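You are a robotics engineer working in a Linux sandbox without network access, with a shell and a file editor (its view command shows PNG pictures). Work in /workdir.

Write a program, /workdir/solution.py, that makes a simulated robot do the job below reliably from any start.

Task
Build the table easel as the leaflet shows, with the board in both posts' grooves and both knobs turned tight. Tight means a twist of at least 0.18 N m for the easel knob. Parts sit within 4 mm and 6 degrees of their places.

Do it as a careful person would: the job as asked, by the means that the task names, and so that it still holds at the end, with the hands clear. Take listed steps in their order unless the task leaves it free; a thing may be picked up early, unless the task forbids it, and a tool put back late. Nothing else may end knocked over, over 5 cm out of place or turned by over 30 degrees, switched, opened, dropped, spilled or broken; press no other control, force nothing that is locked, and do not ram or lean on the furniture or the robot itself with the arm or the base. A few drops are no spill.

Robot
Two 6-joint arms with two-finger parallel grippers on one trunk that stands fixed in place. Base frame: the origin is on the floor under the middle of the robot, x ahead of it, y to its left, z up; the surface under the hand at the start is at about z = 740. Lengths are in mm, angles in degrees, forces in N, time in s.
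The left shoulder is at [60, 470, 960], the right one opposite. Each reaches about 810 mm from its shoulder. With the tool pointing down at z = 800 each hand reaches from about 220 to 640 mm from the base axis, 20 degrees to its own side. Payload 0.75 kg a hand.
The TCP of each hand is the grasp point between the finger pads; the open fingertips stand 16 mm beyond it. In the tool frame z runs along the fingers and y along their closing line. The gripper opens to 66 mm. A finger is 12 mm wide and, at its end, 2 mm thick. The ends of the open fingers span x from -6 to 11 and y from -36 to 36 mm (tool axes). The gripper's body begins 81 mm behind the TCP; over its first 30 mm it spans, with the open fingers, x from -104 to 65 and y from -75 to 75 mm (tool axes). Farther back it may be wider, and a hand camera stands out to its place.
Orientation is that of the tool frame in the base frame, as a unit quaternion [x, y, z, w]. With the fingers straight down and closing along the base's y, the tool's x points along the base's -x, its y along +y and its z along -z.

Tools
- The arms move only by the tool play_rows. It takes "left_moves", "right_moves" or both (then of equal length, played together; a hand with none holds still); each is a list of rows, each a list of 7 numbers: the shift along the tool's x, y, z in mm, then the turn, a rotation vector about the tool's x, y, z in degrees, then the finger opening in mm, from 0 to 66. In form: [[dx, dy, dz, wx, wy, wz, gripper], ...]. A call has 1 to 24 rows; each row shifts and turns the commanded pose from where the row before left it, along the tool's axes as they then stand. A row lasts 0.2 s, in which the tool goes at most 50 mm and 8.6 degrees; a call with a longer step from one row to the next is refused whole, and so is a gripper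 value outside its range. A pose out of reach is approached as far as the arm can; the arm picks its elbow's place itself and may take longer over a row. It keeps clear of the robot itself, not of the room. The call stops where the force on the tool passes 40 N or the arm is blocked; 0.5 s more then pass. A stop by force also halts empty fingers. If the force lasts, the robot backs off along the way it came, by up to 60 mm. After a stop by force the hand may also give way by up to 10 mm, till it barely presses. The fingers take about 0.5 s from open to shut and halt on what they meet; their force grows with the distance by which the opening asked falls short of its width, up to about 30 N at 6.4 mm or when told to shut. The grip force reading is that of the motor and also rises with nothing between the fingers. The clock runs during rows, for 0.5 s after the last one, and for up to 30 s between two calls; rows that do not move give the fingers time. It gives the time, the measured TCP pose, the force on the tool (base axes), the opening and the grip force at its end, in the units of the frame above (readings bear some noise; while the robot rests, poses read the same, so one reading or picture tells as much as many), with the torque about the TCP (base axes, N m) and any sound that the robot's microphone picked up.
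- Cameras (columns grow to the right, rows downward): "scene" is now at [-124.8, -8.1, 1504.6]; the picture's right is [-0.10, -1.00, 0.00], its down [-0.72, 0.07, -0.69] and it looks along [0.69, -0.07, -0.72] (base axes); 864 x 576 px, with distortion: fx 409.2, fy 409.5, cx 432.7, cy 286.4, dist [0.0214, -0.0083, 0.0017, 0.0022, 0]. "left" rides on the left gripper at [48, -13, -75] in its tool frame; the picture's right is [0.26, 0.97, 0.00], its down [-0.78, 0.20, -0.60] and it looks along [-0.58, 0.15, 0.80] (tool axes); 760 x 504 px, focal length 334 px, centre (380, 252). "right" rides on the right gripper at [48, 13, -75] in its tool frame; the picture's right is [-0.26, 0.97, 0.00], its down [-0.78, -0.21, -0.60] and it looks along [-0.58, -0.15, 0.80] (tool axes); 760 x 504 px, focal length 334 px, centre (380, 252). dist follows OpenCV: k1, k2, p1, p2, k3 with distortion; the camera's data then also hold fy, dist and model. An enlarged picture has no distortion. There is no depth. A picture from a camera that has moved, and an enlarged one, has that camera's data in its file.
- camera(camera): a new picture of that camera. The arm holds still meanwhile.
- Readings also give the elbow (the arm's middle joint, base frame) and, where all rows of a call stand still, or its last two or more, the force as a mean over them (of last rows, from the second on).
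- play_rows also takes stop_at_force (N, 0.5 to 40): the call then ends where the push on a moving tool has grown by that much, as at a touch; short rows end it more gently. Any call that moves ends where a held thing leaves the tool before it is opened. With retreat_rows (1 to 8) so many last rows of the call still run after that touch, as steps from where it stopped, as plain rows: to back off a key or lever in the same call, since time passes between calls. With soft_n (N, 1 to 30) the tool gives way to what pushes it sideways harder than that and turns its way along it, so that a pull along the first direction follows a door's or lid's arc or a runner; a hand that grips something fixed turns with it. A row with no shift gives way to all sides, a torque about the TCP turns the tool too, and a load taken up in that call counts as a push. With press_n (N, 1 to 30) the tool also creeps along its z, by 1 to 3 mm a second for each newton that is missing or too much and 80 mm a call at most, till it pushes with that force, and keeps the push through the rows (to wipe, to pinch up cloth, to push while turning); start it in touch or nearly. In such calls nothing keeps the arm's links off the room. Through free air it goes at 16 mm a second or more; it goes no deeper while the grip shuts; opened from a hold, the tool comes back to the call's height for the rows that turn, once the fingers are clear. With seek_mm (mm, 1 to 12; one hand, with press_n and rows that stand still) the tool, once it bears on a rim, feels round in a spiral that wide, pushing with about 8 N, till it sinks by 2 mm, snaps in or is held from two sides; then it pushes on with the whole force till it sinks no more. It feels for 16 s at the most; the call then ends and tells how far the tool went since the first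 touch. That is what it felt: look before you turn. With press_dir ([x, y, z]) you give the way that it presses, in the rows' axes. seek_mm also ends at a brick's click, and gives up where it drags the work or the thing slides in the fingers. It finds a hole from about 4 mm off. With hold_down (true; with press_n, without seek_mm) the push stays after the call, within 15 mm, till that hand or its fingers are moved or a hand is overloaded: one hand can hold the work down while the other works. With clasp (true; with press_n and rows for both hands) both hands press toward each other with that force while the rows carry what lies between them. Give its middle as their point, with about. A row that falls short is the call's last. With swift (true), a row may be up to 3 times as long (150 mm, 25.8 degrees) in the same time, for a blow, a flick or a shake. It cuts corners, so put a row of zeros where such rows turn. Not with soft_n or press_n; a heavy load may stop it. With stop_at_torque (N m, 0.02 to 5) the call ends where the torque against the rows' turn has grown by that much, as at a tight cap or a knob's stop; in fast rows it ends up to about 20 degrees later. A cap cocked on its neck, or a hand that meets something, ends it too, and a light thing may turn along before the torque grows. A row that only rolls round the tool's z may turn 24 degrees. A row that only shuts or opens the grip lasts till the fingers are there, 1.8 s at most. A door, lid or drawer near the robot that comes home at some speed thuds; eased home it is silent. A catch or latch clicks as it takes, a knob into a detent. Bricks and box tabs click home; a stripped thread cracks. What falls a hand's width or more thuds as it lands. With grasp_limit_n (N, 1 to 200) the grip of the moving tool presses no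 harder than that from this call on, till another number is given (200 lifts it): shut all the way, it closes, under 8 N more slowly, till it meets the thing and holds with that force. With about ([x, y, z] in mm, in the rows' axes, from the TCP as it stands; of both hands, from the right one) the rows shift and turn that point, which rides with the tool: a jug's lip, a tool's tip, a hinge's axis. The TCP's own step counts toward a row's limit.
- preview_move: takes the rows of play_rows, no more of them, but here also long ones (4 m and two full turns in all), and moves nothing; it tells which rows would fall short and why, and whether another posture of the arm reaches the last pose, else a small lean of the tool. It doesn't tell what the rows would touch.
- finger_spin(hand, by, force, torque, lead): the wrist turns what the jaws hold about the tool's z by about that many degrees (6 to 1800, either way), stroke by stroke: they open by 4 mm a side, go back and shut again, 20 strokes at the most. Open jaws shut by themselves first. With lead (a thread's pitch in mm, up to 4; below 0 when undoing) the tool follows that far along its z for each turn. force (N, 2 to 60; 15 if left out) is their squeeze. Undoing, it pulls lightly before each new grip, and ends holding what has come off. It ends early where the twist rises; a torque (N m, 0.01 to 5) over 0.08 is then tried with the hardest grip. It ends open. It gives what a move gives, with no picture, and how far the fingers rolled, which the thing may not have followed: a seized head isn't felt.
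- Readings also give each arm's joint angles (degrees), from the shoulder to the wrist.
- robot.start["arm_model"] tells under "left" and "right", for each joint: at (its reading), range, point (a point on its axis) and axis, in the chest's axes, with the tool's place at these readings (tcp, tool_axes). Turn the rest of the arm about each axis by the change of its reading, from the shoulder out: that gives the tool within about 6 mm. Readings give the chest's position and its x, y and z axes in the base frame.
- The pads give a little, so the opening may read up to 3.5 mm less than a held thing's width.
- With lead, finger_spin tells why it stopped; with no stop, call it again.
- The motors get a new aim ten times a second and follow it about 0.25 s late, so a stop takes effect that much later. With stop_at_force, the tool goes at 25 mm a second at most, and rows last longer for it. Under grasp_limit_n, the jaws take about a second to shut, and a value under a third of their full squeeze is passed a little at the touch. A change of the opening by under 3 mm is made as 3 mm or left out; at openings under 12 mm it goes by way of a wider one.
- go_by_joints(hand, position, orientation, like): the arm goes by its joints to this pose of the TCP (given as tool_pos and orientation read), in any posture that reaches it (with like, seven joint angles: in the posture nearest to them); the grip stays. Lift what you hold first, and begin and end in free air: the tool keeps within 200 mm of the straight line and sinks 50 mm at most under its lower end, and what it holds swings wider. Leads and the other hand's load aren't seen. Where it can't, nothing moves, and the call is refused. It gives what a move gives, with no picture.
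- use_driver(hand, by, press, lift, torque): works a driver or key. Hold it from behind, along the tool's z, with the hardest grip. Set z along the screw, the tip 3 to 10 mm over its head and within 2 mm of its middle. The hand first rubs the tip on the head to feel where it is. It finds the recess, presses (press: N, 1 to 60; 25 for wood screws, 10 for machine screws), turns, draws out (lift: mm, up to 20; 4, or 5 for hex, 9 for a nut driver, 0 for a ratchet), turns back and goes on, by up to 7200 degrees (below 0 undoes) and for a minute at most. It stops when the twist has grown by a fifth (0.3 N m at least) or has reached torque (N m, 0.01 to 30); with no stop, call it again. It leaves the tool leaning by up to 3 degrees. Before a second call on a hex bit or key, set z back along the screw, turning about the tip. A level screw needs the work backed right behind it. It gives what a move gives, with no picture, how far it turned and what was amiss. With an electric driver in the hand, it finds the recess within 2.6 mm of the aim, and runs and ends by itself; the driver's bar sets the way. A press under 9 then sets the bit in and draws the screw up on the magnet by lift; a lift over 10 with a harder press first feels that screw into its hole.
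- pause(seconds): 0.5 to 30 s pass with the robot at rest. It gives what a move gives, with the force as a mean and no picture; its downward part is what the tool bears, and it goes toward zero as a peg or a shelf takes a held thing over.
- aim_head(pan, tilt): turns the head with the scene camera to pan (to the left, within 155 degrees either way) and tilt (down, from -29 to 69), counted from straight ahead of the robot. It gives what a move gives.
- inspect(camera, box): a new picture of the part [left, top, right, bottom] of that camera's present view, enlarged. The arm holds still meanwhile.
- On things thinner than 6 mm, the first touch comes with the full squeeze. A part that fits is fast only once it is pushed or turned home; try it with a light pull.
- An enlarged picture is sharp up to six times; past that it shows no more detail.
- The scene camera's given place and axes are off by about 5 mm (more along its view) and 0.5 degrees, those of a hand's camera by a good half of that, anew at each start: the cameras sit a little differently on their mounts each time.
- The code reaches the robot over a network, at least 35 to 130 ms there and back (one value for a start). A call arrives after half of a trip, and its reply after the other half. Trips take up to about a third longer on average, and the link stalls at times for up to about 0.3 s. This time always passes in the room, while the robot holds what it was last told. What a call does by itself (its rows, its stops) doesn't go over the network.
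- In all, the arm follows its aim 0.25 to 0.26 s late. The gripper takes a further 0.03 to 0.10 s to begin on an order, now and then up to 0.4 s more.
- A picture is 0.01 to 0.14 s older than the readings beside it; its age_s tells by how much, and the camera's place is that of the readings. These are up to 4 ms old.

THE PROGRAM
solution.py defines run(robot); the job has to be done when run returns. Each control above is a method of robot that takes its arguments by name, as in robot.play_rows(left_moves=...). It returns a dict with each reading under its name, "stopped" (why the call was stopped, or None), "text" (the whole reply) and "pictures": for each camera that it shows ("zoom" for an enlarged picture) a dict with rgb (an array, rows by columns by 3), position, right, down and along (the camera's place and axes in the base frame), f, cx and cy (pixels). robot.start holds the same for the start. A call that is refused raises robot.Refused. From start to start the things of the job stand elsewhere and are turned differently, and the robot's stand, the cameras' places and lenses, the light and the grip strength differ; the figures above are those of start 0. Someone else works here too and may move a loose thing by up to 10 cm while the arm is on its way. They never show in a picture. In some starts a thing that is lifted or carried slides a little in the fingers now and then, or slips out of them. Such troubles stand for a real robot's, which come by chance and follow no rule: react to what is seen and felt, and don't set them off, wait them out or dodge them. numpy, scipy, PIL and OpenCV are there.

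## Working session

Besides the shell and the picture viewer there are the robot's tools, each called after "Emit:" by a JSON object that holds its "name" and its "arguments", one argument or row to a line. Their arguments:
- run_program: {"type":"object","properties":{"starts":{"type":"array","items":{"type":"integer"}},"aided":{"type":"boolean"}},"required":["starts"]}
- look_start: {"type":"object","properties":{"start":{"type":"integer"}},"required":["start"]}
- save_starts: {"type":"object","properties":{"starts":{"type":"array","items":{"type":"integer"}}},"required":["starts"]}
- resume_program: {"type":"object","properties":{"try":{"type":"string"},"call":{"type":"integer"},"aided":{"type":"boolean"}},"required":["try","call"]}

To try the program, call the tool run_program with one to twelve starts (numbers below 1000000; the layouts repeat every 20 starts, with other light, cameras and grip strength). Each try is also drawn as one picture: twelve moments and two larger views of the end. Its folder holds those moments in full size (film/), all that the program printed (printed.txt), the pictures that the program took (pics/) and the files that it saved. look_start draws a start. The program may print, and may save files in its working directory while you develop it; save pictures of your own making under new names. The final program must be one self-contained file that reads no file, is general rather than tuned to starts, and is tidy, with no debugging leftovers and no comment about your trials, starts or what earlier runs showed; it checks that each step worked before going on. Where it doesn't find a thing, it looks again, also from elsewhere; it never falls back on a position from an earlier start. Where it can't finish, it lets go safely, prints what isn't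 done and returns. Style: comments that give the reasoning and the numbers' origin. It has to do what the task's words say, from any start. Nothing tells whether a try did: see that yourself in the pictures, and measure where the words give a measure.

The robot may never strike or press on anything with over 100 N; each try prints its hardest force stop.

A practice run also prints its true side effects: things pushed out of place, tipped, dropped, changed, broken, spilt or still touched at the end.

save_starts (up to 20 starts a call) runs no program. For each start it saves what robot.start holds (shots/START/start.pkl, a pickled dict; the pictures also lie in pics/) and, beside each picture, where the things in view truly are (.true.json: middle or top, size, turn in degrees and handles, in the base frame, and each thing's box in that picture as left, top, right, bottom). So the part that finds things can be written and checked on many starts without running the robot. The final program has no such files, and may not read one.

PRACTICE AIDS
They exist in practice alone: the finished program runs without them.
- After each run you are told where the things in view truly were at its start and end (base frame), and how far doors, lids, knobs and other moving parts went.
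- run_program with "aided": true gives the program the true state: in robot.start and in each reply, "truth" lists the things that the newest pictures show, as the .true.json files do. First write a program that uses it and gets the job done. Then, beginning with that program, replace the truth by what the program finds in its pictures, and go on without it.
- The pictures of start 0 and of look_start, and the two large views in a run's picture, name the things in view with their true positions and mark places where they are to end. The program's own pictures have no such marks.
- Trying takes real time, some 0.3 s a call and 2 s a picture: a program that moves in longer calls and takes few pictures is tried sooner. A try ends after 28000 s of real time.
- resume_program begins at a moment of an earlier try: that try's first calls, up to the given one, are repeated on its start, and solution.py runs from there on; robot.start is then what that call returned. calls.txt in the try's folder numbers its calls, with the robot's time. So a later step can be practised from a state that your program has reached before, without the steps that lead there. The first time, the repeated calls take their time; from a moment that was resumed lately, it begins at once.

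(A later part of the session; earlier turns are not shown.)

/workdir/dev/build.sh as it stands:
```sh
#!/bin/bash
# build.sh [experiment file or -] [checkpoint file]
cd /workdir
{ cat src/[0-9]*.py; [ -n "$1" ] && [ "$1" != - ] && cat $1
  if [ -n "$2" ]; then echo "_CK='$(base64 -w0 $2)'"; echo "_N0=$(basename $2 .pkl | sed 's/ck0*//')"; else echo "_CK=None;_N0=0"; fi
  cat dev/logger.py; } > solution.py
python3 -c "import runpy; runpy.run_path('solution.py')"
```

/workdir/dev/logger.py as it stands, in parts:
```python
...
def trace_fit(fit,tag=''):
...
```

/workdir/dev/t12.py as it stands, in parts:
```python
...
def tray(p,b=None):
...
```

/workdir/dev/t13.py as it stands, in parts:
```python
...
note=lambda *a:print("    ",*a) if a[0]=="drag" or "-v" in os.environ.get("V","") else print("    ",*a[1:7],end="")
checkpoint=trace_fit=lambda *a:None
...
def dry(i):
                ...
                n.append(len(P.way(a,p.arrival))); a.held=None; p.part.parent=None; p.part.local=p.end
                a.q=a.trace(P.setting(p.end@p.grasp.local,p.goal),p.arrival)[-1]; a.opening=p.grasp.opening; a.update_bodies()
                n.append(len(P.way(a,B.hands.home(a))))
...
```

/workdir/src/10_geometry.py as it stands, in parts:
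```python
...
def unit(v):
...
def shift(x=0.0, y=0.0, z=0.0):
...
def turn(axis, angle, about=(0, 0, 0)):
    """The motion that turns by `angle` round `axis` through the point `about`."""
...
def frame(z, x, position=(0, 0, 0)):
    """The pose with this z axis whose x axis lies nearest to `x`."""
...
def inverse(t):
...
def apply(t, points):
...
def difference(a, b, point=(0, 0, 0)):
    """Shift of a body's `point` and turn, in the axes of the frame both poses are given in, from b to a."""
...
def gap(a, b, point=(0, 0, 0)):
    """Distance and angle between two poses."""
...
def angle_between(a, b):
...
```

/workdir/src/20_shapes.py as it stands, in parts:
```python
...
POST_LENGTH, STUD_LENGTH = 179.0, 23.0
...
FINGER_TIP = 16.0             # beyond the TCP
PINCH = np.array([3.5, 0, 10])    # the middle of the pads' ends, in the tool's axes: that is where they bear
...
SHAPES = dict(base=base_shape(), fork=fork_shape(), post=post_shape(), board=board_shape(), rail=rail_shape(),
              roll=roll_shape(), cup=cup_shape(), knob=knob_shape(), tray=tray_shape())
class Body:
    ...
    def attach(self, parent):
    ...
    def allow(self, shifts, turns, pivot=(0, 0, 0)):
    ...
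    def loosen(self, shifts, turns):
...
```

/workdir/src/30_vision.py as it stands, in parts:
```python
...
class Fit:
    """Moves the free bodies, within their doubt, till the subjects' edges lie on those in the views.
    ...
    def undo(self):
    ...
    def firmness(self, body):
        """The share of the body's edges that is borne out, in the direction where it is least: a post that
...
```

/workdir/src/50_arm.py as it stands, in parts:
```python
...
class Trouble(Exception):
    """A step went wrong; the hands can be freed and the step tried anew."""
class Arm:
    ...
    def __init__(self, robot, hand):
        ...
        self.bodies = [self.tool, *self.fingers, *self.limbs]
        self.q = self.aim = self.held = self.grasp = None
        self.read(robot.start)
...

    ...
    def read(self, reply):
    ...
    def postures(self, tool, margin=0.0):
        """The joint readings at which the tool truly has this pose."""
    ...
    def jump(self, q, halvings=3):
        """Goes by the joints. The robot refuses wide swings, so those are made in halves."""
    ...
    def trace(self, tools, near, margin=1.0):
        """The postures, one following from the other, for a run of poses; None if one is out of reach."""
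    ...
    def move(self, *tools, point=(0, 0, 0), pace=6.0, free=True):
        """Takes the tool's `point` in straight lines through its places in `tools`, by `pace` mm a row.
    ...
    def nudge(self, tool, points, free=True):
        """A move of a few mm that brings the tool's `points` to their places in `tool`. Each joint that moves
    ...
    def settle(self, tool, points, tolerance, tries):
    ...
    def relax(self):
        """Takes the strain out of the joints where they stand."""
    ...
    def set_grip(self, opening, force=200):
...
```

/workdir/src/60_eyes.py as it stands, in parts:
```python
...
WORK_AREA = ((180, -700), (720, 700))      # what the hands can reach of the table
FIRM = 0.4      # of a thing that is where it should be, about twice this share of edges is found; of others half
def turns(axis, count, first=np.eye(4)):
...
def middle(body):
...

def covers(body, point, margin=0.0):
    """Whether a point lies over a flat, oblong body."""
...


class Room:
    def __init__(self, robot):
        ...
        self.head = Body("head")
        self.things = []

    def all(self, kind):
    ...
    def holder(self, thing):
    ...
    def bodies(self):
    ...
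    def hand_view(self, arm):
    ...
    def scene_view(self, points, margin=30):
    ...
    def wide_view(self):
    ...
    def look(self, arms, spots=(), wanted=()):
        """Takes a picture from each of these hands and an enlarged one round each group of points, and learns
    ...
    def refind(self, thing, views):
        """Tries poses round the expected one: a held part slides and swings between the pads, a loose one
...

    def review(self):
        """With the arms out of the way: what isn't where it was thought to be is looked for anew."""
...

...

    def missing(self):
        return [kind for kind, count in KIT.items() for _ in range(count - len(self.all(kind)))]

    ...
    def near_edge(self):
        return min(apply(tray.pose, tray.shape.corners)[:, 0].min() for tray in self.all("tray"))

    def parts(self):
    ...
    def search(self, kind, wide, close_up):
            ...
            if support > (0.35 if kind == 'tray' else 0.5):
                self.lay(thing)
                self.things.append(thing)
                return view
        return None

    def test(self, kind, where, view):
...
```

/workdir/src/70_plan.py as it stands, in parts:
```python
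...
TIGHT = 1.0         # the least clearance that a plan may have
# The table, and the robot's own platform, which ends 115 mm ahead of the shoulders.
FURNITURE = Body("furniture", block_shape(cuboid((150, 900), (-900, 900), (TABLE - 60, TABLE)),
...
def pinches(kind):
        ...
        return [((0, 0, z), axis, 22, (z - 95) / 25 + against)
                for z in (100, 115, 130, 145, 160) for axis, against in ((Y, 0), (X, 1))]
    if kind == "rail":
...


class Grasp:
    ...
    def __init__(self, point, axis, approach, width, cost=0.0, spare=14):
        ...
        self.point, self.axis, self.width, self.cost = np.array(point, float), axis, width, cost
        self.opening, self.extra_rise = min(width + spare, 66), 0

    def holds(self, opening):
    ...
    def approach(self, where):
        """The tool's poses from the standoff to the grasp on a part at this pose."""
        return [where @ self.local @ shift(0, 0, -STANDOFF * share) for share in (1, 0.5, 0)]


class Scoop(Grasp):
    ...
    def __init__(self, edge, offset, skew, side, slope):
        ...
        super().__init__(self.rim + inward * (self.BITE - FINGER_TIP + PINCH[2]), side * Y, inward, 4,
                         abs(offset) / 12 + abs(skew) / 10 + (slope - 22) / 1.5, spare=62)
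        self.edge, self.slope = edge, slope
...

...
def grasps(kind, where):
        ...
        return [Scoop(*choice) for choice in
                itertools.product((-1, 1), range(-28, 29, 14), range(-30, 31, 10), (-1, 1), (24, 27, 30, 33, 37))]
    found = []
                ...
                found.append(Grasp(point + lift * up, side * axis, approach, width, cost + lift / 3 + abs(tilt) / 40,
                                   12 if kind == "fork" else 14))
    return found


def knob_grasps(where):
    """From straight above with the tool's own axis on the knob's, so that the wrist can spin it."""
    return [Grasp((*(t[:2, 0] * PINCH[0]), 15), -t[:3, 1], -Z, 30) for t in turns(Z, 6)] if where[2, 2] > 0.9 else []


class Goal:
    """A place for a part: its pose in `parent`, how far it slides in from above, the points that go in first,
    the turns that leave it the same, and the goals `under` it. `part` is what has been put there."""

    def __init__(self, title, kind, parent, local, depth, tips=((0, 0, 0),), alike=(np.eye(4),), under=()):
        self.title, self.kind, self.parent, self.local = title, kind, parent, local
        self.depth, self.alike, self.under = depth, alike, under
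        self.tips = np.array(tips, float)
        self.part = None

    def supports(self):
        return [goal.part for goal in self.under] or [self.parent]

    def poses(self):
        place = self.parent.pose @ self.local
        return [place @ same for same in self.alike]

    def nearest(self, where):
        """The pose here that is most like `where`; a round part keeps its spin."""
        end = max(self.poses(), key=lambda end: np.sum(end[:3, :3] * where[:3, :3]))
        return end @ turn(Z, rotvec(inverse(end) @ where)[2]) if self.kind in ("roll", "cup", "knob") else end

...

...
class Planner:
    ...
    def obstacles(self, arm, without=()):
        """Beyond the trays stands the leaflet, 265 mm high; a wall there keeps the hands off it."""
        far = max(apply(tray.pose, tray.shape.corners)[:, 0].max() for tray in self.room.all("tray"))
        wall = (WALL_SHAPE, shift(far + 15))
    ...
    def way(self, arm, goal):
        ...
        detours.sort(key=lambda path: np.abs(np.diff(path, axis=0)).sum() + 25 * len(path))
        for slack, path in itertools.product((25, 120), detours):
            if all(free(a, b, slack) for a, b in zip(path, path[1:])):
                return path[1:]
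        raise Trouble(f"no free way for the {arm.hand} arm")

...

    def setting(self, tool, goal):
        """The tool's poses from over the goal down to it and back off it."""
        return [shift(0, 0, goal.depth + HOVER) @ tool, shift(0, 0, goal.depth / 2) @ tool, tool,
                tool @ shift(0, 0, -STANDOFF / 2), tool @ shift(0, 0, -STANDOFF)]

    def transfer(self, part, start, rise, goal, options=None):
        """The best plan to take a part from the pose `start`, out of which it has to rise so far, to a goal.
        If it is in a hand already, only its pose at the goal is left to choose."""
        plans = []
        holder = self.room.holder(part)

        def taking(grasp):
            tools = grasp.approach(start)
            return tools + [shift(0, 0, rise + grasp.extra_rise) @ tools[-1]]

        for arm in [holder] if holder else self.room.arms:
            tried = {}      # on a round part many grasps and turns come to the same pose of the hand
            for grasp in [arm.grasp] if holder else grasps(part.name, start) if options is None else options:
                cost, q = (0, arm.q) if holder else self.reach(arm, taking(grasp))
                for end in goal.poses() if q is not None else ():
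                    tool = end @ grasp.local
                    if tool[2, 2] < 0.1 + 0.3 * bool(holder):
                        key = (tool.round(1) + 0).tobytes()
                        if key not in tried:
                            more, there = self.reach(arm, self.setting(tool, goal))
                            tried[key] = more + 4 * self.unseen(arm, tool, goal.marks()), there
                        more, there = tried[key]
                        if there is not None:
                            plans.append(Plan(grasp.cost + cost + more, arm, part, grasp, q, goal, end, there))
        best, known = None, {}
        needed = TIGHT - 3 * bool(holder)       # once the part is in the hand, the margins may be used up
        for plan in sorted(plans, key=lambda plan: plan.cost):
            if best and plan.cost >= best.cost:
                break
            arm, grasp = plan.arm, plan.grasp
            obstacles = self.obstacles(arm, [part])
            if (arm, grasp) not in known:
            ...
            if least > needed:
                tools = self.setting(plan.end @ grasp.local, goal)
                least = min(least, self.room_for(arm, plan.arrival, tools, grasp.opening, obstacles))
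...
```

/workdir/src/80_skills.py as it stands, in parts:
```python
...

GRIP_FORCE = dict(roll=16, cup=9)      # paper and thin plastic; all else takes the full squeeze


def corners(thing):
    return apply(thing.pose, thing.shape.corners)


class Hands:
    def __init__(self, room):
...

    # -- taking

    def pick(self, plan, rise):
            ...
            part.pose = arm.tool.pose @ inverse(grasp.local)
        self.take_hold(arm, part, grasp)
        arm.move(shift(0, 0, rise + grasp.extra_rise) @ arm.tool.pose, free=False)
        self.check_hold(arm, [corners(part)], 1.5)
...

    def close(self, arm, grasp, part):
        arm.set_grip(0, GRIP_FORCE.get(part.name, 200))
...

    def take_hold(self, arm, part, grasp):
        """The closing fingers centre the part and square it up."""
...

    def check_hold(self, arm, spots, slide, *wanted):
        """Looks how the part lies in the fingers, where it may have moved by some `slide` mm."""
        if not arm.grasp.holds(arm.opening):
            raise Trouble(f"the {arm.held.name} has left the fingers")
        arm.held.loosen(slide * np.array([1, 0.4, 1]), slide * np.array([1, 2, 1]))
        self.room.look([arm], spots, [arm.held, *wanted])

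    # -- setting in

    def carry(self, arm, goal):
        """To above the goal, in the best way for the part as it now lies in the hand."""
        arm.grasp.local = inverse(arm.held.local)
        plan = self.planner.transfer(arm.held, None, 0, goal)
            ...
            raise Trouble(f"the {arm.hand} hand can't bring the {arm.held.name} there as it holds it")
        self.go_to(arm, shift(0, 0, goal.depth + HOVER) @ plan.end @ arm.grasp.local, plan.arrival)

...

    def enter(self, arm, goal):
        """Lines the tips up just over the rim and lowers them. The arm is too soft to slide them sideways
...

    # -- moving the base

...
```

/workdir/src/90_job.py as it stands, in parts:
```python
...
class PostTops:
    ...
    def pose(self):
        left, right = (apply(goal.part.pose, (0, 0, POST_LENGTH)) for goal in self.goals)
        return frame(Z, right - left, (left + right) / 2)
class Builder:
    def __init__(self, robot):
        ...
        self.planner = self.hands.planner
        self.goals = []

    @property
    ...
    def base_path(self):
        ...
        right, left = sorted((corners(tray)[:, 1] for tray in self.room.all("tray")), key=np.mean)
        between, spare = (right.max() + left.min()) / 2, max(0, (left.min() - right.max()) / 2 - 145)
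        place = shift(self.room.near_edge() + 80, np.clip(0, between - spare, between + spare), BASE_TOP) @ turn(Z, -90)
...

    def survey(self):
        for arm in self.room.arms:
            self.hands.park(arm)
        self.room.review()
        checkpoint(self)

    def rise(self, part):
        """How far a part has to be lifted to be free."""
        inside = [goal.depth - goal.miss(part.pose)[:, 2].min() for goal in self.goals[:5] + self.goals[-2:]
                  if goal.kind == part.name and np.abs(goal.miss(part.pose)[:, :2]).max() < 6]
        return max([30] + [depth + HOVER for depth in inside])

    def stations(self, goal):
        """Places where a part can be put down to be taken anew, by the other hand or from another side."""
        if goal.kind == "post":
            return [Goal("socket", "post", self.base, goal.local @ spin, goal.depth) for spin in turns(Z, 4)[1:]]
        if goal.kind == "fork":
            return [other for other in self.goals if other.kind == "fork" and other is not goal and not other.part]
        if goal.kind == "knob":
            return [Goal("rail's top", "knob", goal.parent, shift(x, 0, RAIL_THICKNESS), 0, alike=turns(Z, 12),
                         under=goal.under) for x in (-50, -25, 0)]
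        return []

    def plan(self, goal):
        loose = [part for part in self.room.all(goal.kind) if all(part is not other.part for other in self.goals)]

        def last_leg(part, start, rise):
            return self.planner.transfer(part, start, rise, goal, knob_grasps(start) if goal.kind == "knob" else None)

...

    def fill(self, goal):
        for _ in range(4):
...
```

```bash
cd /workdir && python3 - <<'E'
def sub(p,a,b,n=1):
    s=open(p).read(); assert s.count(a)>=1,(p,a[:60]); open(p,'w').write(s.replace(a,b) if n==0 else s.replace(a,b,n))
def between(p,a,b,new):
    s=open(p).read(); i=s.index(a); j=s.index(b,i) if b else len(s); open(p,'w').write(s[:i]+new+s[j:])

# ---- eyes
p='src/60_eyes.py'
sub(p,"        self.things = []\n","        self.things, self.lost = [], []\n")
sub(p,'''def covers(body''','''def corners(body):
    return apply(body.pose, body.shape.corners)


def covers(body''')
between(p,"    def review(self):","    def missing(self):",'''    def stands(self, thing, views):
        """Whether these views show a thing just where it is thought to be."""
        fit = Fit(views, [thing], [thing], self.bodies())
        if fit.firmness(thing) < FIRM:
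            fit.undo()
        return fit.firmness(thing) >= FIRM

    def review(self):
        """With the arms out of the way: what isn't where it was thought to be is looked for anew.
        The base comes first, since the parts in it go with it."""
        wide = self.wide_view()
        trays = self.all("tray")
        Fit([wide], trays, trays, self.bodies())
        fit = self.fit([wide])
        trace_fit(fit)
        doubtful = [part for part in self.parts() if not self.holder(part) and (part.guesses or fit.firmness(part) < 1.3 * FIRM)]
        fit.undo()      # the wide picture is too coarse to improve on the closer ones
        for part in sorted(doubtful, key=lambda part: part.name != "base"):
            views = [self.scene_view(corners(part))]
            if not self.stands(part, views) and not self.refind(part, views):
                note("   lost", part.name, middle(part))
                self.things.remove(part)
                self.lost.append(part)
                if part.name == "base":
                    self.search("base", wide, self.scene_view)
            part.guesses = []
        self.complete(wide, self.scene_view)

''')
sub(p,'''                self.lay(thing)
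                self.things.append(thing)
                return view
        return None
''','''                self.add(thing)
                return view
        return None

    def add(self, found):
        """A thing that was lost keeps its body, so that whatever is attached to it follows."""
        thing = next((thing for thing in self.lost if thing.name == found.name), found)
        if thing is not found:
            self.lost.remove(thing)
            note("   found", thing.name, middle(found), found.pose[2, :3])
        thing.pose = found.pose
        self.lay(thing)
        self.things.append(thing)
''')
sub(p,"return min(apply(tray.pose, tray.shape.corners)[:, 0].min() for tray in self.all(\"tray\"))","return min(corners(tray)[:, 0].min() for tray in self.all(\"tray\"))")

# ---- arm
p='src/50_arm.py'
sub(p,"self.q = self.aim = self.held = self.grasp = None","self.q = self.aim = self.held = self.grasp = self.origin = None")

# ---- plan
p='src/70_plan.py'
sub(p,"range(-30, 31, 10), (-1, 1)","range(-45, 46, 9), (-1, 1)")
sub(p,"abs(offset) / 12 + abs(skew) / 10","abs(offset) / 6 + abs(skew) / 10")
between(p,"class Goal:","    def poses(self):",'''class Goal:
    """A place for a part: its pose in `parent`, how far it slides in from above, the points that go in first,
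    the turns that leave it the same, and the goals `under` it. `part` is what has been put there."""

    def __init__(self, title, kind, parent, local, depth, tips=((0, 0, 0),), alike=(np.eye(4),), under=()):
        self.title, self.kind, self.parent, self.local = title, kind, parent, local
        self.depth, self.alike, self.under = depth, alike, under
        self.tips = np.array(tips, float)
        self.hover = depth + (STUD_LENGTH + 8 if kind == "board" else HOVER)     # the board comes in over the studs
        self.part = None

    def supports(self):
        return [goal.part for goal in self.under] or [self.parent]

    def met_by(self, part):
        """The task allows 4 mm and 6 degrees; a quarter of that is kept for what the pictures get wrong."""
        return (part.name == self.kind and np.linalg.norm(self.miss(part.pose), axis=1).max() < 3
                and gap(part.pose, self.nearest(part.pose))[1] < 4.5)

''')
sub(p,'''        far = max(apply(tray.pose, tray.shape.corners)[:, 0].max() for tray in self.room.all("tray"))''',
      '''        far = max((corners(tray)[:, 0].max() for tray in self.room.all("tray")), default=WORK_AREA[1][0] - 150)''')
between(p,"    def setting(self, tool, goal):","    def transfer(",'''    def setting(self, tool, goal):
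        """The tool's poses from over the goal down to it and back off it."""
        return [shift(0, 0, goal.hover) @ tool, shift(0, 0, goal.depth / 2) @ tool, tool,
                tool @ shift(0, 0, -STANDOFF / 2), tool @ shift(0, 0, -STANDOFF)]

    def retreat(self, arm):
        """The roomiest way to back the open fingers off what they held: along them, rising more or less."""
        here, obstacles, options = arm.tool.pose, self.obstacles(arm), []
        for back, up in itertools.product((STANDOFF, 25, 10), (0, 12, 25, 45)):
            tools = [shift(0, 0, up * share) @ here @ shift(0, 0, -back * share) for share in (0.3, 0.6, 1)]
            if back + up >= STANDOFF and arm.trace(tools, arm.q, 2):
                least = np.mean([self.room_for(arm, arm.q, [tool], arm.opening, obstacles) for tool in tools])
                options.append((min(least, 5) + (back - up / 3) / 15, tools[-1]))
        return max(options, key=lambda option: option[0], default=(0, here))[1]

    def leaning(self, arm, goal, signs, tilt):
        """The tool's poses that bring a square foot into its hole by one corner, and that corner in the tool's axes."""
        rim = shift(0, 0, goal.depth) @ goal.nearest(arm.held.pose)
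        corner, out = apply(rim, np.multiply(FEET[goal.kind], signs)), rim[:3, :3] @ unit(signs)
        upright = rim @ inverse(arm.held.local)
        return ([shift(*along * out + up * Z) @ turn(np.cross(Z, out), share * tilt, corner) @ upright
                 for along, up, share in CORNER_FIRST], apply(inverse(upright), corner))

    def leanings(self, arm, goal):
        """The corners and tilts that the arm has reach and room for, the easiest first."""
        found, obstacles = [], self.obstacles(arm, [arm.held])
        for signs in itertools.product((-1, 1), (-1, 1), [0]) if goal.kind in FEET else ():
            for tilt in (20, 14):
                tools = self.leaning(arm, goal, signs, tilt)[0]
                path = arm.trace(tools, arm.q, 3)
                if path and self.room_for(arm, arm.q, tools, arm.opening, obstacles) > TIGHT:
                    found.append((max(map(strain, path)) + np.abs(path[0] - arm.q).max() / 8 - tilt, signs, tilt))
                    break
        return [choice[1:] for choice in sorted(found)]

''')
sub(p,"# The table, and the robot's own platform",'''# A square foot has 0.5 mm of play in its hole, less than the arm can be aimed to. Tilted, its lowest corner dips
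# into the hole from 3 mm off, is drawn into the hole's corner, and stays there while the part is set upright.
# Each step: mm along the diagonal past the hole's corner, mm over the rim, share of the tilt.
CORNER_FIRST = ((-5, 5, 1), (-5, 2, 1), (-5, -2.8, 1), (5, -2.8, 1), (5, -5, 0.55), (5, -7.5, 0.2), (2, -12, 0))
FEET = dict(post=(11, 11, 0), fork=(17, 6, 0))
# The table, and the robot's own platform''')

# ---- skills
p='src/80_skills.py'
between(p,"GRIP_FORCE =","class Hands:",'''GRIP_FORCE = dict(roll=16, cup=9)      # paper and thin plastic; all else takes the full squeeze
PUSH_FORCE = dict(post=8, fork=8, rail=6, knob=4, board=4, roll=3, cup=3)


''')
between(p,"        self.take_hold(arm, part, grasp)\n        arm.move","    def close(",'''        arm.origin = part.pose, rise + grasp.extra_rise, arm.q
        part.attach(arm.tool)
        part.allow((0.4, 0.3, 0.4), (0.5, 0.5, 0.5), grasp.point)
        part.guesses, arm.held, arm.grasp = [], part, grasp
        arm.move(shift(0, 0, rise + grasp.extra_rise) @ arm.tool.pose, free=False)
        self.check_hold(arm, [corners(part)], 1.5)
        note("lifted", arm.opening, difference(part.local, inverse(grasp.local), grasp.point))

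''')
between(p,"    def take_hold(","    # -- setting in",'''    def check_hold(self, arm, spots, slide, *wanted):
        """Looks how the part lies in the fingers. They keep it centred and square between them,
        but along the pads it may have slid by some `slide` mm, and swung."""
        part, grasp = arm.held, arm.grasp
        if not grasp.holds(arm.opening):
            raise Trouble(f"the {part.name} has left the fingers")
        point, axis = apply(part.local, grasp.point), part.local[:3, :3] @ grasp.axis
        part.local = shift(0, -point[1]) @ turn(np.cross(axis, Y), angle_between(axis, Y), point) @ part.local
        part.loosen(slide * np.array([1, 0.3, 1]), slide * np.array([0.4, 2, 2 if part.name == "knob" else 0.2]))
        self.room.look([arm], spots, [part, *wanted])

''')
sub(p,"shift(0, 0, goal.depth + HOVER) @ plan.end @ arm.grasp.local","shift(0, 0, goal.hover) @ plan.end @ arm.grasp.local")
between(p,"    def enter(self, arm, goal):","    # -- moving the base",'''    def height(self, arm, goal):
        return goal.miss(arm.held.pose)[:, 2].max()

    def go_over(self, arm, goal, height, free=False):
        arm.move(self.tool_for(arm, goal, height), point=self.tips(arm, goal).mean(0), pace=4, free=free)

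    def press(self, arm, goal, shake):
        arm.press(self.tips(arm, goal).mean(0), np.linspace(0, PUSH_FORCE[goal.kind], 20 if shake else 10), shake)
        note("   pressed", goal.miss(arm.held.pose).ravel())

    def lean_in(self, arm, goal, signs, tilt):
        tools, corner = self.planner.leaning(arm, goal, signs, tilt)
        arm.move(tools[0], point=corner, pace=5)
        self.watch(arm, goal, 0.5)
        tools, corner = self.planner.leaning(arm, goal, signs, tilt)
        arm.settle(tools[1], [corner], 1.2, 3)
        note("   leaning", goal.nearest(arm.held.pose)[:2, :3] @ signs, tilt, apply(arm.tool.pose, corner) - apply(tools[1], corner))
        arm.move(*tools[2:], point=corner, pace=2, free=False)

    def drop_in(self, arm, goal, aside):
        """Lines the tips up just over the rim and lowers them."""
        self.go_over(arm, goal, goal.depth + 6, True)
        self.watch(arm, goal, 0.5)
        tips = self.tips(arm, goal)
        arm.settle(shift(*aside) @ self.tool_for(arm, goal, goal.depth + 2.5), tips, 0.65, 6)
        note("   settled", goal.miss(arm.held.pose).ravel())
        if goal.depth:
            arm.nudge(shift(*aside) @ self.tool_for(arm, goal, goal.depth - 3), tips, free=False)

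    def enter(self, arm, goal):
        """Gets the part started in its place. The arm is too soft to slide it about on the rim,
        so where it lands there it is lifted and lined up anew, in one way or the other by turns."""
        self.watch(arm, goal, 1.5)
        self.carry_on(arm, goal)
        leanings = self.planner.leanings(arm, goal)
        for attempt in range(10):
            if leanings and attempt % 3 < 2:
                self.lean_in(arm, goal, *leanings[attempt // 2 % len(leanings)])
            else:       # from the fourth try on the aim wanders, in case the pictures mislead
                self.drop_in(arm, goal, turn(Z, 137 * attempt)[:3, 0] * 0.25 * max(0, attempt - 2))
            note("   pushed", attempt, goal.miss(arm.held.pose).ravel())
            if not goal.depth:
                return
            if goal.depth - 5 < self.height(arm, goal) < goal.depth + 0.5:
                self.press(arm, goal, 0)
            if self.height(arm, goal) < goal.depth - 3:
                self.watch(arm, goal, 0.7)
                if self.height(arm, goal) < goal.depth - 3 and np.abs(goal.miss(arm.held.pose)[:, :2]).max() < 3:
                    return
            arm.move(shift(0, 0, goal.depth + 9 - goal.miss(arm.held.pose)[:, 2].min()) @ arm.tool.pose, pace=4, free=False)
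            self.watch(arm, goal, 1)
        raise Trouble(f"the {arm.held.name} doesn't go in")

    def carry_on(self, arm, goal):
        """If the part has swung in the fingers on its way, the hand needs other room than was planned."""
        distance, angle = gap(self.tool_for(arm, goal, goal.hover), arm.tool.pose)
        if distance > 12 or angle > 4:
            self.carry(arm, goal)
            self.watch(arm, goal, 1)
        if goal.kind == "board":        # it has 2.6 mm to spare on either side between the studs
            arm.settle(self.tool_for(arm, goal, goal.hover - 3), self.tips(arm, goal), 1.2, 4)

    def slide_home(self, arm, goal):
        """In short pushes, so that a jam builds up little force: the arm gives a mm for each 0.75 N.
        What sticks is pressed and shaken."""
        stalls = 0
        while stalls < 4 and (height := self.height(arm, goal)) > 1.2 + 0.4 * stalls:
            if stalls % 2:
                self.press(arm, goal, stalls)
            else:
                self.go_over(arm, goal, max(height - 22, 0) - 3)
                note("   slid", goal.miss(arm.held.pose).ravel())
            if height - self.height(arm, goal) < 2:
                stalls += 1
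                self.watch(arm, goal, 1)
            elif goal.depth > 50:
                stalls = 0
                self.watch(arm, goal, 0.7)

    def open(self, arm):
        arm.relax()
        arm.set_grip(arm.grasp.opening)
        arm.held = None

    def let_go(self, arm, goal):
        part = arm.held
        self.open(arm)
        part.attach(self.room.all("base")[0])
        part.guesses = [part.local]
        part.pose = goal.nearest(part.pose)
        part.allow(0.25, 0.3, apply(inverse(part.pose), goal.marks().mean(0)))
        part.loosen(0.8, 1.2)
        arm.move(self.planner.retreat(arm), pace=5, free=False)
        self.room.look([arm], [corners(part)], [part])
        part.guesses = []
        note("END", part.name, goal.miss(part.pose).ravel(), difference(part.pose, goal.nearest(part.pose))[3:])

    def put_back(self, arm):
        """Lays the part down as it lay when it was gripped."""
        part, (where, rise, near) = arm.held, arm.origin
        tool = where @ inverse(part.local)
        self.go_to(arm, shift(0, 0, rise) @ tool, near)
        arm.move(tool, pace=4, free=False)
        self.open(arm)
        self.room.lay(part)
        part.loosen((2, 2, 1), (1, 1, 2))
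        arm.move(self.planner.retreat(arm), pace=5, free=False)

''')

# ---- job
p='src/90_job.py'
sub(p,"left, right = (apply(goal.part.pose, (0, 0, POST_LENGTH)) for goal in self.goals)",
      "left, right = (apply(goal.part.pose if goal.part else goal.poses()[0], (0, 0, POST_LENGTH)) for goal in self.goals)")
between(p,"    def survey(self):","    def stations(",'''    def survey(self):
        """Clears the view, finds what has moved, and notes which places are filled."""
        for arm in self.room.arms:
            self.hands.park(arm)
        self.room.review()
        if self.room.missing():
            self.hands.look_around()
        for goal in self.goals:
            if goal.part not in self.room.things or not goal.met_by(goal.part):
                goal.part = next((part for part in self.loose(goal.kind)
                                  if goal.met_by(part) and not self.room.holder(part)), None)
                if goal.part:
                    goal.part.attach(self.base)
        checkpoint(self)

    def loose(self, kind):
        return [part for part in self.room.all(kind) if all(part is not goal.part for goal in self.goals)]

    def sunk(self, part):
        """How deep a part is in one of the places for its kind, whichever way it is turned there."""
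        misses = [(goal, goal.miss(part.pose)) for goal in self.goals if goal.kind == part.name]
        return max([0] + [goal.depth - miss[:, 2].min() for goal, miss in misses if np.abs(miss[:, :2]).max() < 6])

    def rise(self, part):
        """How far a part has to be lifted to be free."""
        return max(30, self.sunk(part) + HOVER)

''')
between(p,"    def plan(self, goal):","        def last_leg",'''    def plan(self, goal):
        loose = self.loose(goal.kind)

''')
between(p,"    def fill(self, goal):",None,'''    def advance(self, goal):
        """One transfer toward filling a place; a part that is still in a hand is taken on to where it was bound."""
        hands = self.hands
        if not any(arm.held for arm in self.room.arms):
            self.current = self.plan(goal)
            hands.pick(self.current, self.rise(self.current.part))
        arm, place = self.current.arm, self.current.goal
        hands.carry(arm, place)
        if place.kind == "knob" and place is goal:
            return experiment_knob(self, arm, place)
        hands.enter(arm, place)
        hands.slide_home(arm, place)
        hands.let_go(arm, place)

    def recover(self, keep):
        """Frees the hands after a step went wrong. A part that is still held is lifted clear, and kept or put back."""
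        for arm in self.room.arms:
            part = arm.held
            arm.jump(arm.q)
            if part:
                arm.set_grip(0, GRIP_FORCE.get(part.name, 200))
            if part and arm.grasp.holds(arm.opening):
                if self.sunk(part) > -HOVER:
                    arm.move(shift(0, 0, self.rise(part)) @ arm.tool.pose, free=False)
                if not keep:
                    self.hands.put_back(arm)
            elif part or arm.grip == 0:
                if part:        # it may have dropped into its place, or back to where it lay
                    self.room.lay(part)
                    part.guesses = [self.current.goal.nearest(part.pose), arm.origin[0]]
                arm.held = None
                arm.set_grip(self.current.grasp.opening)
                arm.move(self.planner.retreat(arm), free=False)

    def build(self):
        if not self.goals:
            self.prepare()
            self.list_goals()
            self.place_base()
        failures = dict.fromkeys(self.goals, 0)
        while goal := next((goal for goal in self.goals if not goal.part and failures[goal] < 5), None):
            try:
                failures[goal] += 0.5
                self.advance(goal)
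            except Trouble as trouble:
                note("TROUBLE", goal.title, trouble)
                failures[goal] += 0.5
                self.recover(failures[goal] % 2 >= 1 and failures[goal] < 4)
            self.survey()


def run(robot):
    Builder(robot).build()
''')
sub('src/90_job.py',"        self.goals = []\n","        self.goals, self.current = [], None\n")
sub('src/90_job.py',"under=goal.under) for x in (-50, -25, 0)]","under=goal.under) for x in np.clip(goal.parent.pose[1, 3] + np.array([-20, 0, 20]), -62, 62)]")
sub('src/80_skills.py',"    # -- taking\n",'''    def look_around(self):
        """What the head doesn't see may lie behind something. The hands' cameras look from above it all."""
        room = self.room
        for arm in room.arms:
            for x, y, swing in ((330, 90, -60), (480, 170, -50), (330, 330, 0), (520, 380, 0), (400, 560, 40)):
                found = arm.postures(shift(x, y * arm.side, 1080) @ turn(Z, swing * arm.side) @ turn(Y, -25) @ frame(-Z, -X), 5)
                if found and room.missing() and not arm.held:
                    self.go(arm, min(found, key=strain))
                    view = room.hand_view(arm)
                    room.complete(view, lambda points: view)
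            self.park(arm)

    # -- taking
''')
E
cat > dev/e8.py <<'E'
def experiment(B):
    B.build()
def experiment_knob(B,arm,goal):
    R,H=B.room,B.hands; part=arm.held; hand=arm.hand
    def tell(tag,r=None):
        if r: arm.read(r); arm.aim=None
        note('KNOB',tag,goal.miss(part.pose).ravel(),arm.q.round(),arm.opening,r and (r['stopped'],r['text'].split('time_s')[0][:400],r[hand+'_moment'],r[hand+'_wrist_force']))
    def see():
        try:
            part.loosen((1,1,2),(2,2,20)); R.look([arm],[corners(part)],[]); note('   knob seen',goal.miss(part.pose).ravel(),difference(part.pose,goal.nearest(part.pose))[3:])
        except Trouble as e: note(e)
    H.watch(arm,goal,1.5); H.drop_in(arm,goal,np.zeros(3)); tell('dropped'); H.press(arm,goal,0); H.watch(arm,goal,1)
    for by in (180,360,720,1440,1440,1440):
        r=R.robot.finger_spin(hand=hand,by=by,force=15,torque=0.26,lead=1.0); tell('spin %d'%by,r); see()
        if r['stopped']: break
    arm.held=None; part.attach(B.base); arm.set_grip(50); arm.move(arm.tool.pose@shift(0,0,-45),free=False); see()
    if not goal.met_by(part): raise SystemError('knob')
E
dev/build.sh dev/e8.py && sed -i 's/^note=.*/note=lambda *a:print("    ",*a[1:7],end="") if a[0]=="PLAN" else None/' dev/t13.py && (python3 dev/t13.py 0 1 2 3 4 5 6 7 8 9 > dev/o1.txt 2>&1 & python3 dev/t13.py 10 11 12 13 14 15 17 18 19 > dev/o2.txt 2>&1; wait) ; grep -h "start\|FAIL\|board\|left knob\|Error" dev/o1.txt dev/o2.txt | cut -c1-150
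```

```text
Still running in the background as job /tmp/bash_jobs.1000/5443fc63288f (pid 4675).
```

```bash
cd /workdir && ps aux | grep t13 | head; cat dev/o1.txt dev/o2.txt | cut -c1-170 | head -70
```

```text
agent     4911  0.0  0.0   4320  2600 ?        S    02:32   0:00 grep t13
start 0
    drag 1.7s 7 [344.43 -68.85]
     right fork -> right fork 11.1 left [ 0.   -3.28 46.  ]         plan 2.2s ways 2.5s [2, 2, 1] z [-0.   -0.82 -0.57]
     left fork -> left fork 5.5 left [ 0.   -2.59 46.  ]         plan 1.3s ways 3.5s [1, 2, 2] z [-0.   -0.97 -0.26]
     paper roll -> paper roll 2.0 right [0. 0. 0.]         plan 0.9s ways 2.5s [1, 2, 1] z [-0. -0. -1.]
     left post -> left post 6.2 right [  0.   0. 100.]         plan 1.2s ways 5.8s [1, 3, 2] z [-0.    0.98 -0.17]
     right post -> socket 7.5 right [  0.   0. 100.]         plan 4.2s ways 3.2s [1, 3, 1] z [ 0.    0.98 -0.17]
     right post -> right post 0.8 right [  0.   0. 115.]         plan 1.1s ways 95.8s [2, 1, 2] z [ 0.  0. -1.]
     board -> board 26.7 left [ 20.95   0.   -68.29]         plan 3.0s ways 8.9s [1, 3, 2] z [ 0.   -0.59 -0.81]
     rail -> rail 5.0 right [0.  0.  1.5]         plan 0.4s ways 1.9s [1, 2, 1] z [ 0.  0. -1.]
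   FAIL left knob no hand can bring a knob to its place
     right knob -> right knob 0.2 right [-1.75 -3.03 15.  ]         plan 0.1s ways 2.0s [1, 2, 1] z [ 0.  0. -1.]
     right cup -> right cup 7.5 left [ 0.  0. 38.]         plan 18.1s ways 5.9s [1, 4, 2] z [ 0.45 -0.45 -0.77]
     left cup -> left cup 1.5 left [ 0.  0. 38.]         plan 11.2s ways 7.8s [1, 4, 2] z [ 0.34 -0.   -0.94]
start 1
    drag 2.5s 20 [342.13   0.  ]
     right fork -> right fork 7.5 left [ 0.   -3.28 46.  ]         plan 3.2s ways 2.2s [2, 2, 1] z [-0.   -0.82 -0.57]
     left fork -> left fork 5.6 left [ 0.   -2.59 46.  ]         plan 1.4s ways 3.2s [1, 3, 2] z [-0.   -0.97 -0.26]
     paper roll -> paper roll 2.4 right [0. 0. 0.]         plan 0.9s ways 1.6s [1, 2, 1] z [-0.    0.17 -0.98]
     left post -> left post 4.8 right [  0.   0. 130.]         plan 1.4s ways 6.6s [1, 3, 2] z [-0.    0.98 -0.17]
     right post -> socket 5.6 right [  0.   0. 145.]         plan 4.2s ways 6.9s [1, 3, 1] z [ 0.  1. -0.]
     right post -> right post 0.8 right [  0.   0. 115.]         plan 1.3s ways 111.6s [2, 1, 2] z [ 0.  0. -1.]
     board -> board 16.8 left [ -5.45   0.   -67.31]         plan 3.5s ways 3.9s [1, 2, 2] z [ 0.   -0.45 -0.89]
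     rail -> rail 5.7 right [0.   0.   2.28]         plan 0.5s ways 3.1s [1, 2, 1] z [-0.    0.17 -0.98]
     left knob -> rail's top 1.4 right [ 0.  0. 13.]         plan 4.2s ways 2.3s [1, 2, 1] z [ 0.    0.17 -0.98]
     left knob -> left knob 0.9 left [-3.5  0.  15. ]         plan 0.1s ways 1.4s [1, 1, 1] z [ 0.  0. -1.]
     right knob -> right knob 0.2 right [ 1.75 -3.03 15.  ]         plan 0.1s ways 1.7s [1, 2, 1] z [ 0.  0. -1.]
     right cup -> right cup 4.2 left [ 0.  0. 38.]         plan 25.4s ways 3.5s [1, 3, 2] z [ 0.34 -0.   -0.94]
     left cup -> left cup 1.6 left [ 0.  0. 38.]         plan 11.8s ways 8.4s [1, 4, 2] z [ 0.34 -0.   -0.94]
start 2
    drag 1.9s 7 [355. -33.]
     right fork -> right fork 9.4 left [ 0.   -3.28 46.  ]         plan 2.6s ways 2.6s [2, 2, 1] z [-0.   -0.82 -0.57]
     left fork -> left fork 5.6 left [ 0.   -2.59 46.  ]         plan 1.2s ways 3.2s [1, 2, 2] z [-0.   -0.97 -0.26]
     paper roll -> paper roll 2.3 right [0. 0. 0.]         plan 0.6s ways 1.9s [1, 2, 1] z [-0. -0. -1.]
     left post -> left post 4.9 right [  0.   0. 160.]         plan 1.6s ways 11.8s [1, 3, 2] z [-0.  1. -0.]
     right post -> socket 7.3 right [  0.   0. 100.]         plan 4.1s ways 4.2s [1, 3, 1] z [ 0.  1. -0.]
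     right post -> right post 0.8 right [  0.   0. 115.]         plan 1.2s ways 110.0s [2, 1, 2] z [ 0.  0. -1.]
     board -> board 22.5 left [ 22.55   0.   -67.31]         plan 3.4s ways 4.7s [2, 2, 2] z [ 0.   -0.45 -0.89]
     rail -> rail 5.0 right [0.  0.  1.5]         plan 0.4s ways 2.6s [1, 2, 1] z [ 0.  0. -1.]
     left knob -> rail's top 3.2 right [ 0.  0. 13.]         plan 3.3s ways 3.5s [1, 3, 1] z [ 0.    0.34 -0.94]
     left knob -> left knob 2.3 left [-3.5  0.  15. ]         plan 0.1s ways 1.1s [1, 1, 1] z [ 0.  0. -1.]
     right knob -> right knob 0.3 right [-1.75 -3.03 15.  ]         plan 0.1s ways 1.5s [1, 2, 1] z [ 0.  0. -1.]
     right cup -> right cup 3.9 left [ 0.  0. 38.]         plan 12.5s ways 20.0s [1, 4, 2] z [ 0.45 -0.45 -0.77]
     left cup -> left cup 1.6 left [ 0.  0. 38.]         plan 13.2s ways 6.4s [1, 4, 2] z [ 0.34 -0.   -0.94]
start 3
    drag 1.0s 13 [395.27  10.74]
    drag 2.1s 16 [347.27   0.  ]
     right fork -> right fork 7.5 left [ 0.   -3.28 46.  ]         plan 2.6s ways 2.4s [2, 2, 1] z [-0.   -0.82 -0.57]
     left fork -> left fork 5.9 left [ 0.   -2.85 46.  ]         plan 1.4s ways 2.6s [1, 3, 1] z [-0.   -0.94 -0.34]
     paper roll -> paper roll 2.5 right [0. 0. 0.]         plan 1.0s ways 1.5s [1, 2, 1] z [-0.    0.17 -0.98]
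     left post -> left post 4.2 right [  0.   0. 130.]         plan 1.4s ways 4.0s [1, 3, 2] z [-0.    0.98 -0.17]
     right post -> socket 5.5 right [  0.   0. 145.]         plan 2.9s ways 6.9s [1, 3, 1] z [ 0.  1. -0.]
     right post -> right post 0.8 right [  0.   0. 115.]         plan 1.1s ways 107.1s [2, 1, 2] z [ 0.  0. -1.]
     board -> board 17.1 left [ -5.45   0.   -67.31]         plan 3.4s ways 7.0s [1, 3, 2] z [ 0.   -0.45 -0.89]
     rail -> rail 5.7 right [0.   0.   2.28]         plan 0.6s ways 2.5s [1, 2, 1] z [-0.    0.17 -0.98]
     left knob -> rail's top 2.0 right [ 0.  0. 13.]         plan 3.2s ways 2.8s [1, 2, 1] z [ 0.15  0.09 -0.98]
     left knob -> left knob 1.3 left [-1.75 -3.03 15.  ]         plan 0.1s ways 1.0s [1, 1, 1] z [ 0.  0. -1.]
     right knob -> right knob 0.2 right [ 3.5  0.  15. ]         plan 0.3s ways 1.4s [1, 2, 1] z [ 0.  0. -1.]
     right cup -> right cup 4.4 left [ 0.  0. 38.]         plan 25.3s ways 4.1s [1, 3, 2] z [ 0.34 -0.   -0.94]
     left cup -> left cup 1.6 left [ 0.  0. 38.]         plan 11.5s ways 8.7s [1, 4, 2] z [ 0.34 -0.   -0.94]
start 4
    drag 2.2s 10 [343.21 -14.67]
     right fork -> right fork 8.1 left [ 0.   -3.28 46.  ]         plan 3.3s ways 2.5s [2, 2, 1] z [-0.   -0.82 -0.57]
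     left fork -> left fork 5.6 left [ 0.   -2.59 46.  ]         plan 1.3s ways 3.6s [1, 3, 2] z [-0.   -0.97 -0.26]
     paper roll -> paper roll 2.4 right [0. 0. 0.]         plan 0.7s ways 1.5s [1, 2, 1] z [ 0.    0.17 -0.98]
     left post -> left post 4.7 right [  0.   0. 160.]         plan 1.6s ways 8.7s [1, 3, 2] z [-0.  1. -0.]
     right post -> socket 7.0 right [  0.   0. 100.]         plan 2.9s ways 3.6s [1, 3, 1] z [ 0.  1. -0.]
     right post -> right post 0.8 right [  0.   0. 115.]         plan 1.2s ways 107.8s [2, 1, 2] z [ 0.  0. -1.]
     board -> board 18.0 left [ -5.45   0.   -67.31]         plan 3.3s ways 3.9s [1, 2, 2] z [ 0.   -0.45 -0.89]
     rail -> rail 5.2 right [0.  0.  1.5]         plan 0.5s ways 2.7s [1, 2, 1] z [ 0.  0. -1.]
```

```bash
cd /workdir && kill -- -$(cat /tmp/bash_jobs.1000/5443fc63288f/pid); cat > dev/ed.py <<'E'
def sub(p,a,b,n=1):
    p='/workdir/src/'+[f for f in __import__('os').listdir('/workdir/src') if f.startswith(str(p))][0]
    s=open(p).read(); assert s.count(a)>=1,(p,a[:60]); open(p,'w').write(s.replace(a,b) if n==0 else s.replace(a,b,n))
def between(p,a,b,new):
    p='/workdir/src/'+[f for f in __import__('os').listdir('/workdir/src') if f.startswith(str(p))][0]
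    s=open(p).read(); i=s.index(a); j=s.index(b,i) if b else len(s); open(p,'w').write(s[:i]+new+s[j:])
E
python3 - <<'E'
exec(open('/workdir/dev/ed.py').read())
sub(70,"for z in (100, 115, 130, 145, 160)","for z in (100, 112, 124, 136, 148, 160)")
sub(70,"        self.opening, self.extra_rise = min(width + spare, 66), 0\n","        self.opening, self.standoff, self.extra_rise = min(width + spare, 66), STANDOFF, 0\n")
sub(70,"[where @ self.local @ shift(0, 0, -STANDOFF * share) for share in (1, 0.5, 0)]","[where @ self.local @ shift(0, 0, -back) for back in (self.standoff, STANDOFF / 2, 0)]")
sub(70,'''                                   12 if kind == "fork" else 14))
''','''                                   12 if kind == "fork" else 14))
                # A post taken end-on reaches deep into the hand, which has to start from beyond it.
                x, _, z = apply(inverse(found[-1].local), SHAPES[kind].skin).T
                found[-1].standoff = max(STANDOFF, FINGER_TIP + 12 - z[np.abs(x - PINCH[0]) < 22].min(initial=0))
''')
sub(70,'''    return [Grasp((*(t[:2, 0] * PINCH[0]), 15), -t[:3, 1], -Z, 30) for t in turns(Z, 6)] if where[2, 2] > 0.9 else []
''','''    found = [Grasp((*(t[:2, 0] * PINCH[0]), 13), -t[:3, 1], -Z, 30) for t in turns(Z, 6)] if where[2, 2] > 0.9 else []
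    for grasp in found:
        grasp.standoff = 28     # over the rail the arms have little height to spare
    return found
''')
sub(70,"    def setting(self, tool, goal):","    def setting(self, tool, goal, grasp):")
sub(70,"tool @ shift(0, 0, -STANDOFF / 2), tool @ shift(0, 0, -STANDOFF)]\n\n    def retreat","tool @ shift(0, 0, -grasp.standoff / 2), tool @ shift(0, 0, -grasp.standoff)]\n\n    def retreat")
sub(70,"self.setting(tool, goal))","self.setting(tool, goal, grasp))")
sub(70,"self.setting(plan.end @ grasp.local, goal)","self.setting(plan.end @ grasp.local, goal, grasp)")
sub(70,"    def retreat(self, arm):","    def retreat(self, arm, far):")
sub(70,"itertools.product((STANDOFF, 25, 10), (0, 12, 25, 45))","itertools.product((far, 0.6 * far, 0.25 * far), (0, 12, 25, 45))")
sub(70,"if back + up >= STANDOFF and arm.trace","if back + up >= 0.6 * far and arm.trace")
sub(80,"self.planner.retreat(arm)","self.planner.retreat(arm, arm.grasp.standoff)",0)
sub(90,"self.planner.retreat(arm)","self.planner.retreat(arm, self.current.grasp.standoff)",0)
sub(90,"for x in np.clip(goal.parent.pose[1, 3] + np.array([-20, 0, 20]), -62, 62)]","for x in (-70, -45, -20)]")
sub(90,"/ 2 - 145)","/ 2 - 138)")
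sub(70,'''        for slack, path in itertools.product((25, 120), detours):
            if all(free(a, b, slack) for a, b in zip(path, path[1:])):
                return path[1:]
''','''        for paths in (detours[:60], detours[60:]):
            for slack, path in itertools.product((25, 120), paths):
                if all(free(a, b, slack) for a, b in zip(path, path[1:])):
                    return path[1:]
''')
E
sed -i 's/P.setting(p.end@p.grasp.local,p.goal)/P.setting(p.end@p.grasp.local,p.goal,p.grasp)/' dev/t13.py; dev/build.sh dev/e8.py; timeout 400 python3 -u dev/t13.py 0 9 | cut -c1-150
```

```text
start 0
    drag 1.8s 7 [344.43 -61.85]
     right fork -> right fork 10.6 left [ 0.   -3.28 46.  ]         plan 2.5s ways 2.6s [2, 2, 1] z [-0.   -0.82 -0.57]
     left fork -> left fork 5.5 left [ 0.   -2.59 46.  ]         plan 1.3s ways 3.3s [1, 2, 2] z [-0.   -0.97 -0.26]
     paper roll -> paper roll 2.0 right [0. 0. 0.]         plan 0.8s ways 2.2s [1, 2, 1] z [-0. -0. -1.]
     left post -> left post 6.2 right [  0.   0. 100.]         plan 1.3s ways 6.2s [1, 3, 2] z [-0.    0.98 -0.17]
     right post -> socket 7.9 right [  0.   0. 100.]         plan 4.8s ways 3.1s [1, 3, 1] z [ 0.    0.98 -0.17]
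     right post -> right post 1.2 right [  0.   0. 124.]         plan 1.5s ways 1.0s [1, 1, 1] z [ 0.  0. -1.]
     board -> board 26.3 left [ 20.95   0.   -68.29]         plan 3.1s ways 8.4s [1, 3, 2] z [ 0.   -0.59 -0.81]
     rail -> rail 5.0 right [0.  0.  1.5]         plan 0.4s ways 2.1s [1, 2, 1] z [ 0.  0. -1.]
     left knob -> rail's top 2.4 right [ 0.  0. 13.]         plan 3.4s ways 2.3s [1, 3, 1] z [ 0.15  0.09 -0.98]
     left knob -> left knob 2.0 left [-3.5  0.  13. ]         plan 0.1s ways 1.0s [1, 1, 1] z [ 0.  0. -1.]
     right knob -> right knob 0.3 right [-1.75 -3.03 13.  ]         plan 0.1s ways 1.5s [1, 2, 1] z [ 0.  0. -1.]
     right cup -> right cup 6.5 left [ 0.  0. 38.]         plan 17.0s ways 5.9s [1, 4, 2] z [ 0.45 -0.45 -0.77]
     left cup -> left cup 1.5 left [ 0.  0. 38.]         plan 11.1s ways 6.8s [1, 2, 2] z [ 0.34 -0.   -0.94]
start 9
    drag 1.7s 8 [383.13   0.  ]
     right fork -> right fork 9.0 left [ 0.   -3.28 46.  ]         plan 2.6s ways 2.6s [2, 2, 1] z [-0.   -0.82 -0.57]
     left fork -> left fork 6.3 left [ 0.   -2.85 46.  ]         plan 1.3s ways 3.2s [1, 3, 1] z [-0.   -0.94 -0.34]
     paper roll -> paper roll 3.0 right [0. 0. 0.]         plan 0.8s ways 1.8s [1, 2, 2] z [ 0.49  0.17 -0.85]
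     left post -> left post 6.1 right [  0.   0. 148.]         plan 1.3s ways 5.7s [1, 3, 2] z [-0.  1. -0.]
     right post -> socket 7.2 right [  0.   0. 100.]         plan 4.3s ways 4.1s [1, 3, 1] z [ 0.  1. -0.]
     right post -> right post 1.2 right [  0.   0. 124.]         plan 1.2s ways 1.0s [1, 1, 1] z [ 0.  0. -1.]
     board -> board 20.4 left [  8.55   0.   -67.31]         plan 3.7s ways 6.1s [2, 3, 2] z [ 0.   -0.45 -0.89]
     rail -> rail 6.1 right [0.   0.   2.28]         plan 0.5s ways 2.7s [1, 2, 1] z [-0.    0.17 -0.98]
     left knob -> rail's top 1.4 right [ 0.  0. 13.]         plan 3.3s ways 3.5s [1, 4, 1] z [ 0.43  0.25 -0.87]
     left knob -> left knob 0.0 left [ 3.5  0.  13. ]         plan 0.1s ways 1.0s [1, 1, 1] z [ 0.  0. -1.]
     right knob -> right knob 0.0 right [ 3.5  0.  13. ]         plan 0.1s ways 1.3s [1, 2, 1] z [ 0.  0. -1.]
     right cup -> right cup 2.7 left [ 0.  0. 38.]         plan 9.6s ways 4.8s [1, 4, 2] z [ 0.59 -0.25 -0.77]
     left cup -> left cup 1.6 left [ 0.  0. 38.]         plan 11.7s ways 1.9s [1, 2, 2] z [ 0.34 -0.   -0.94]
```

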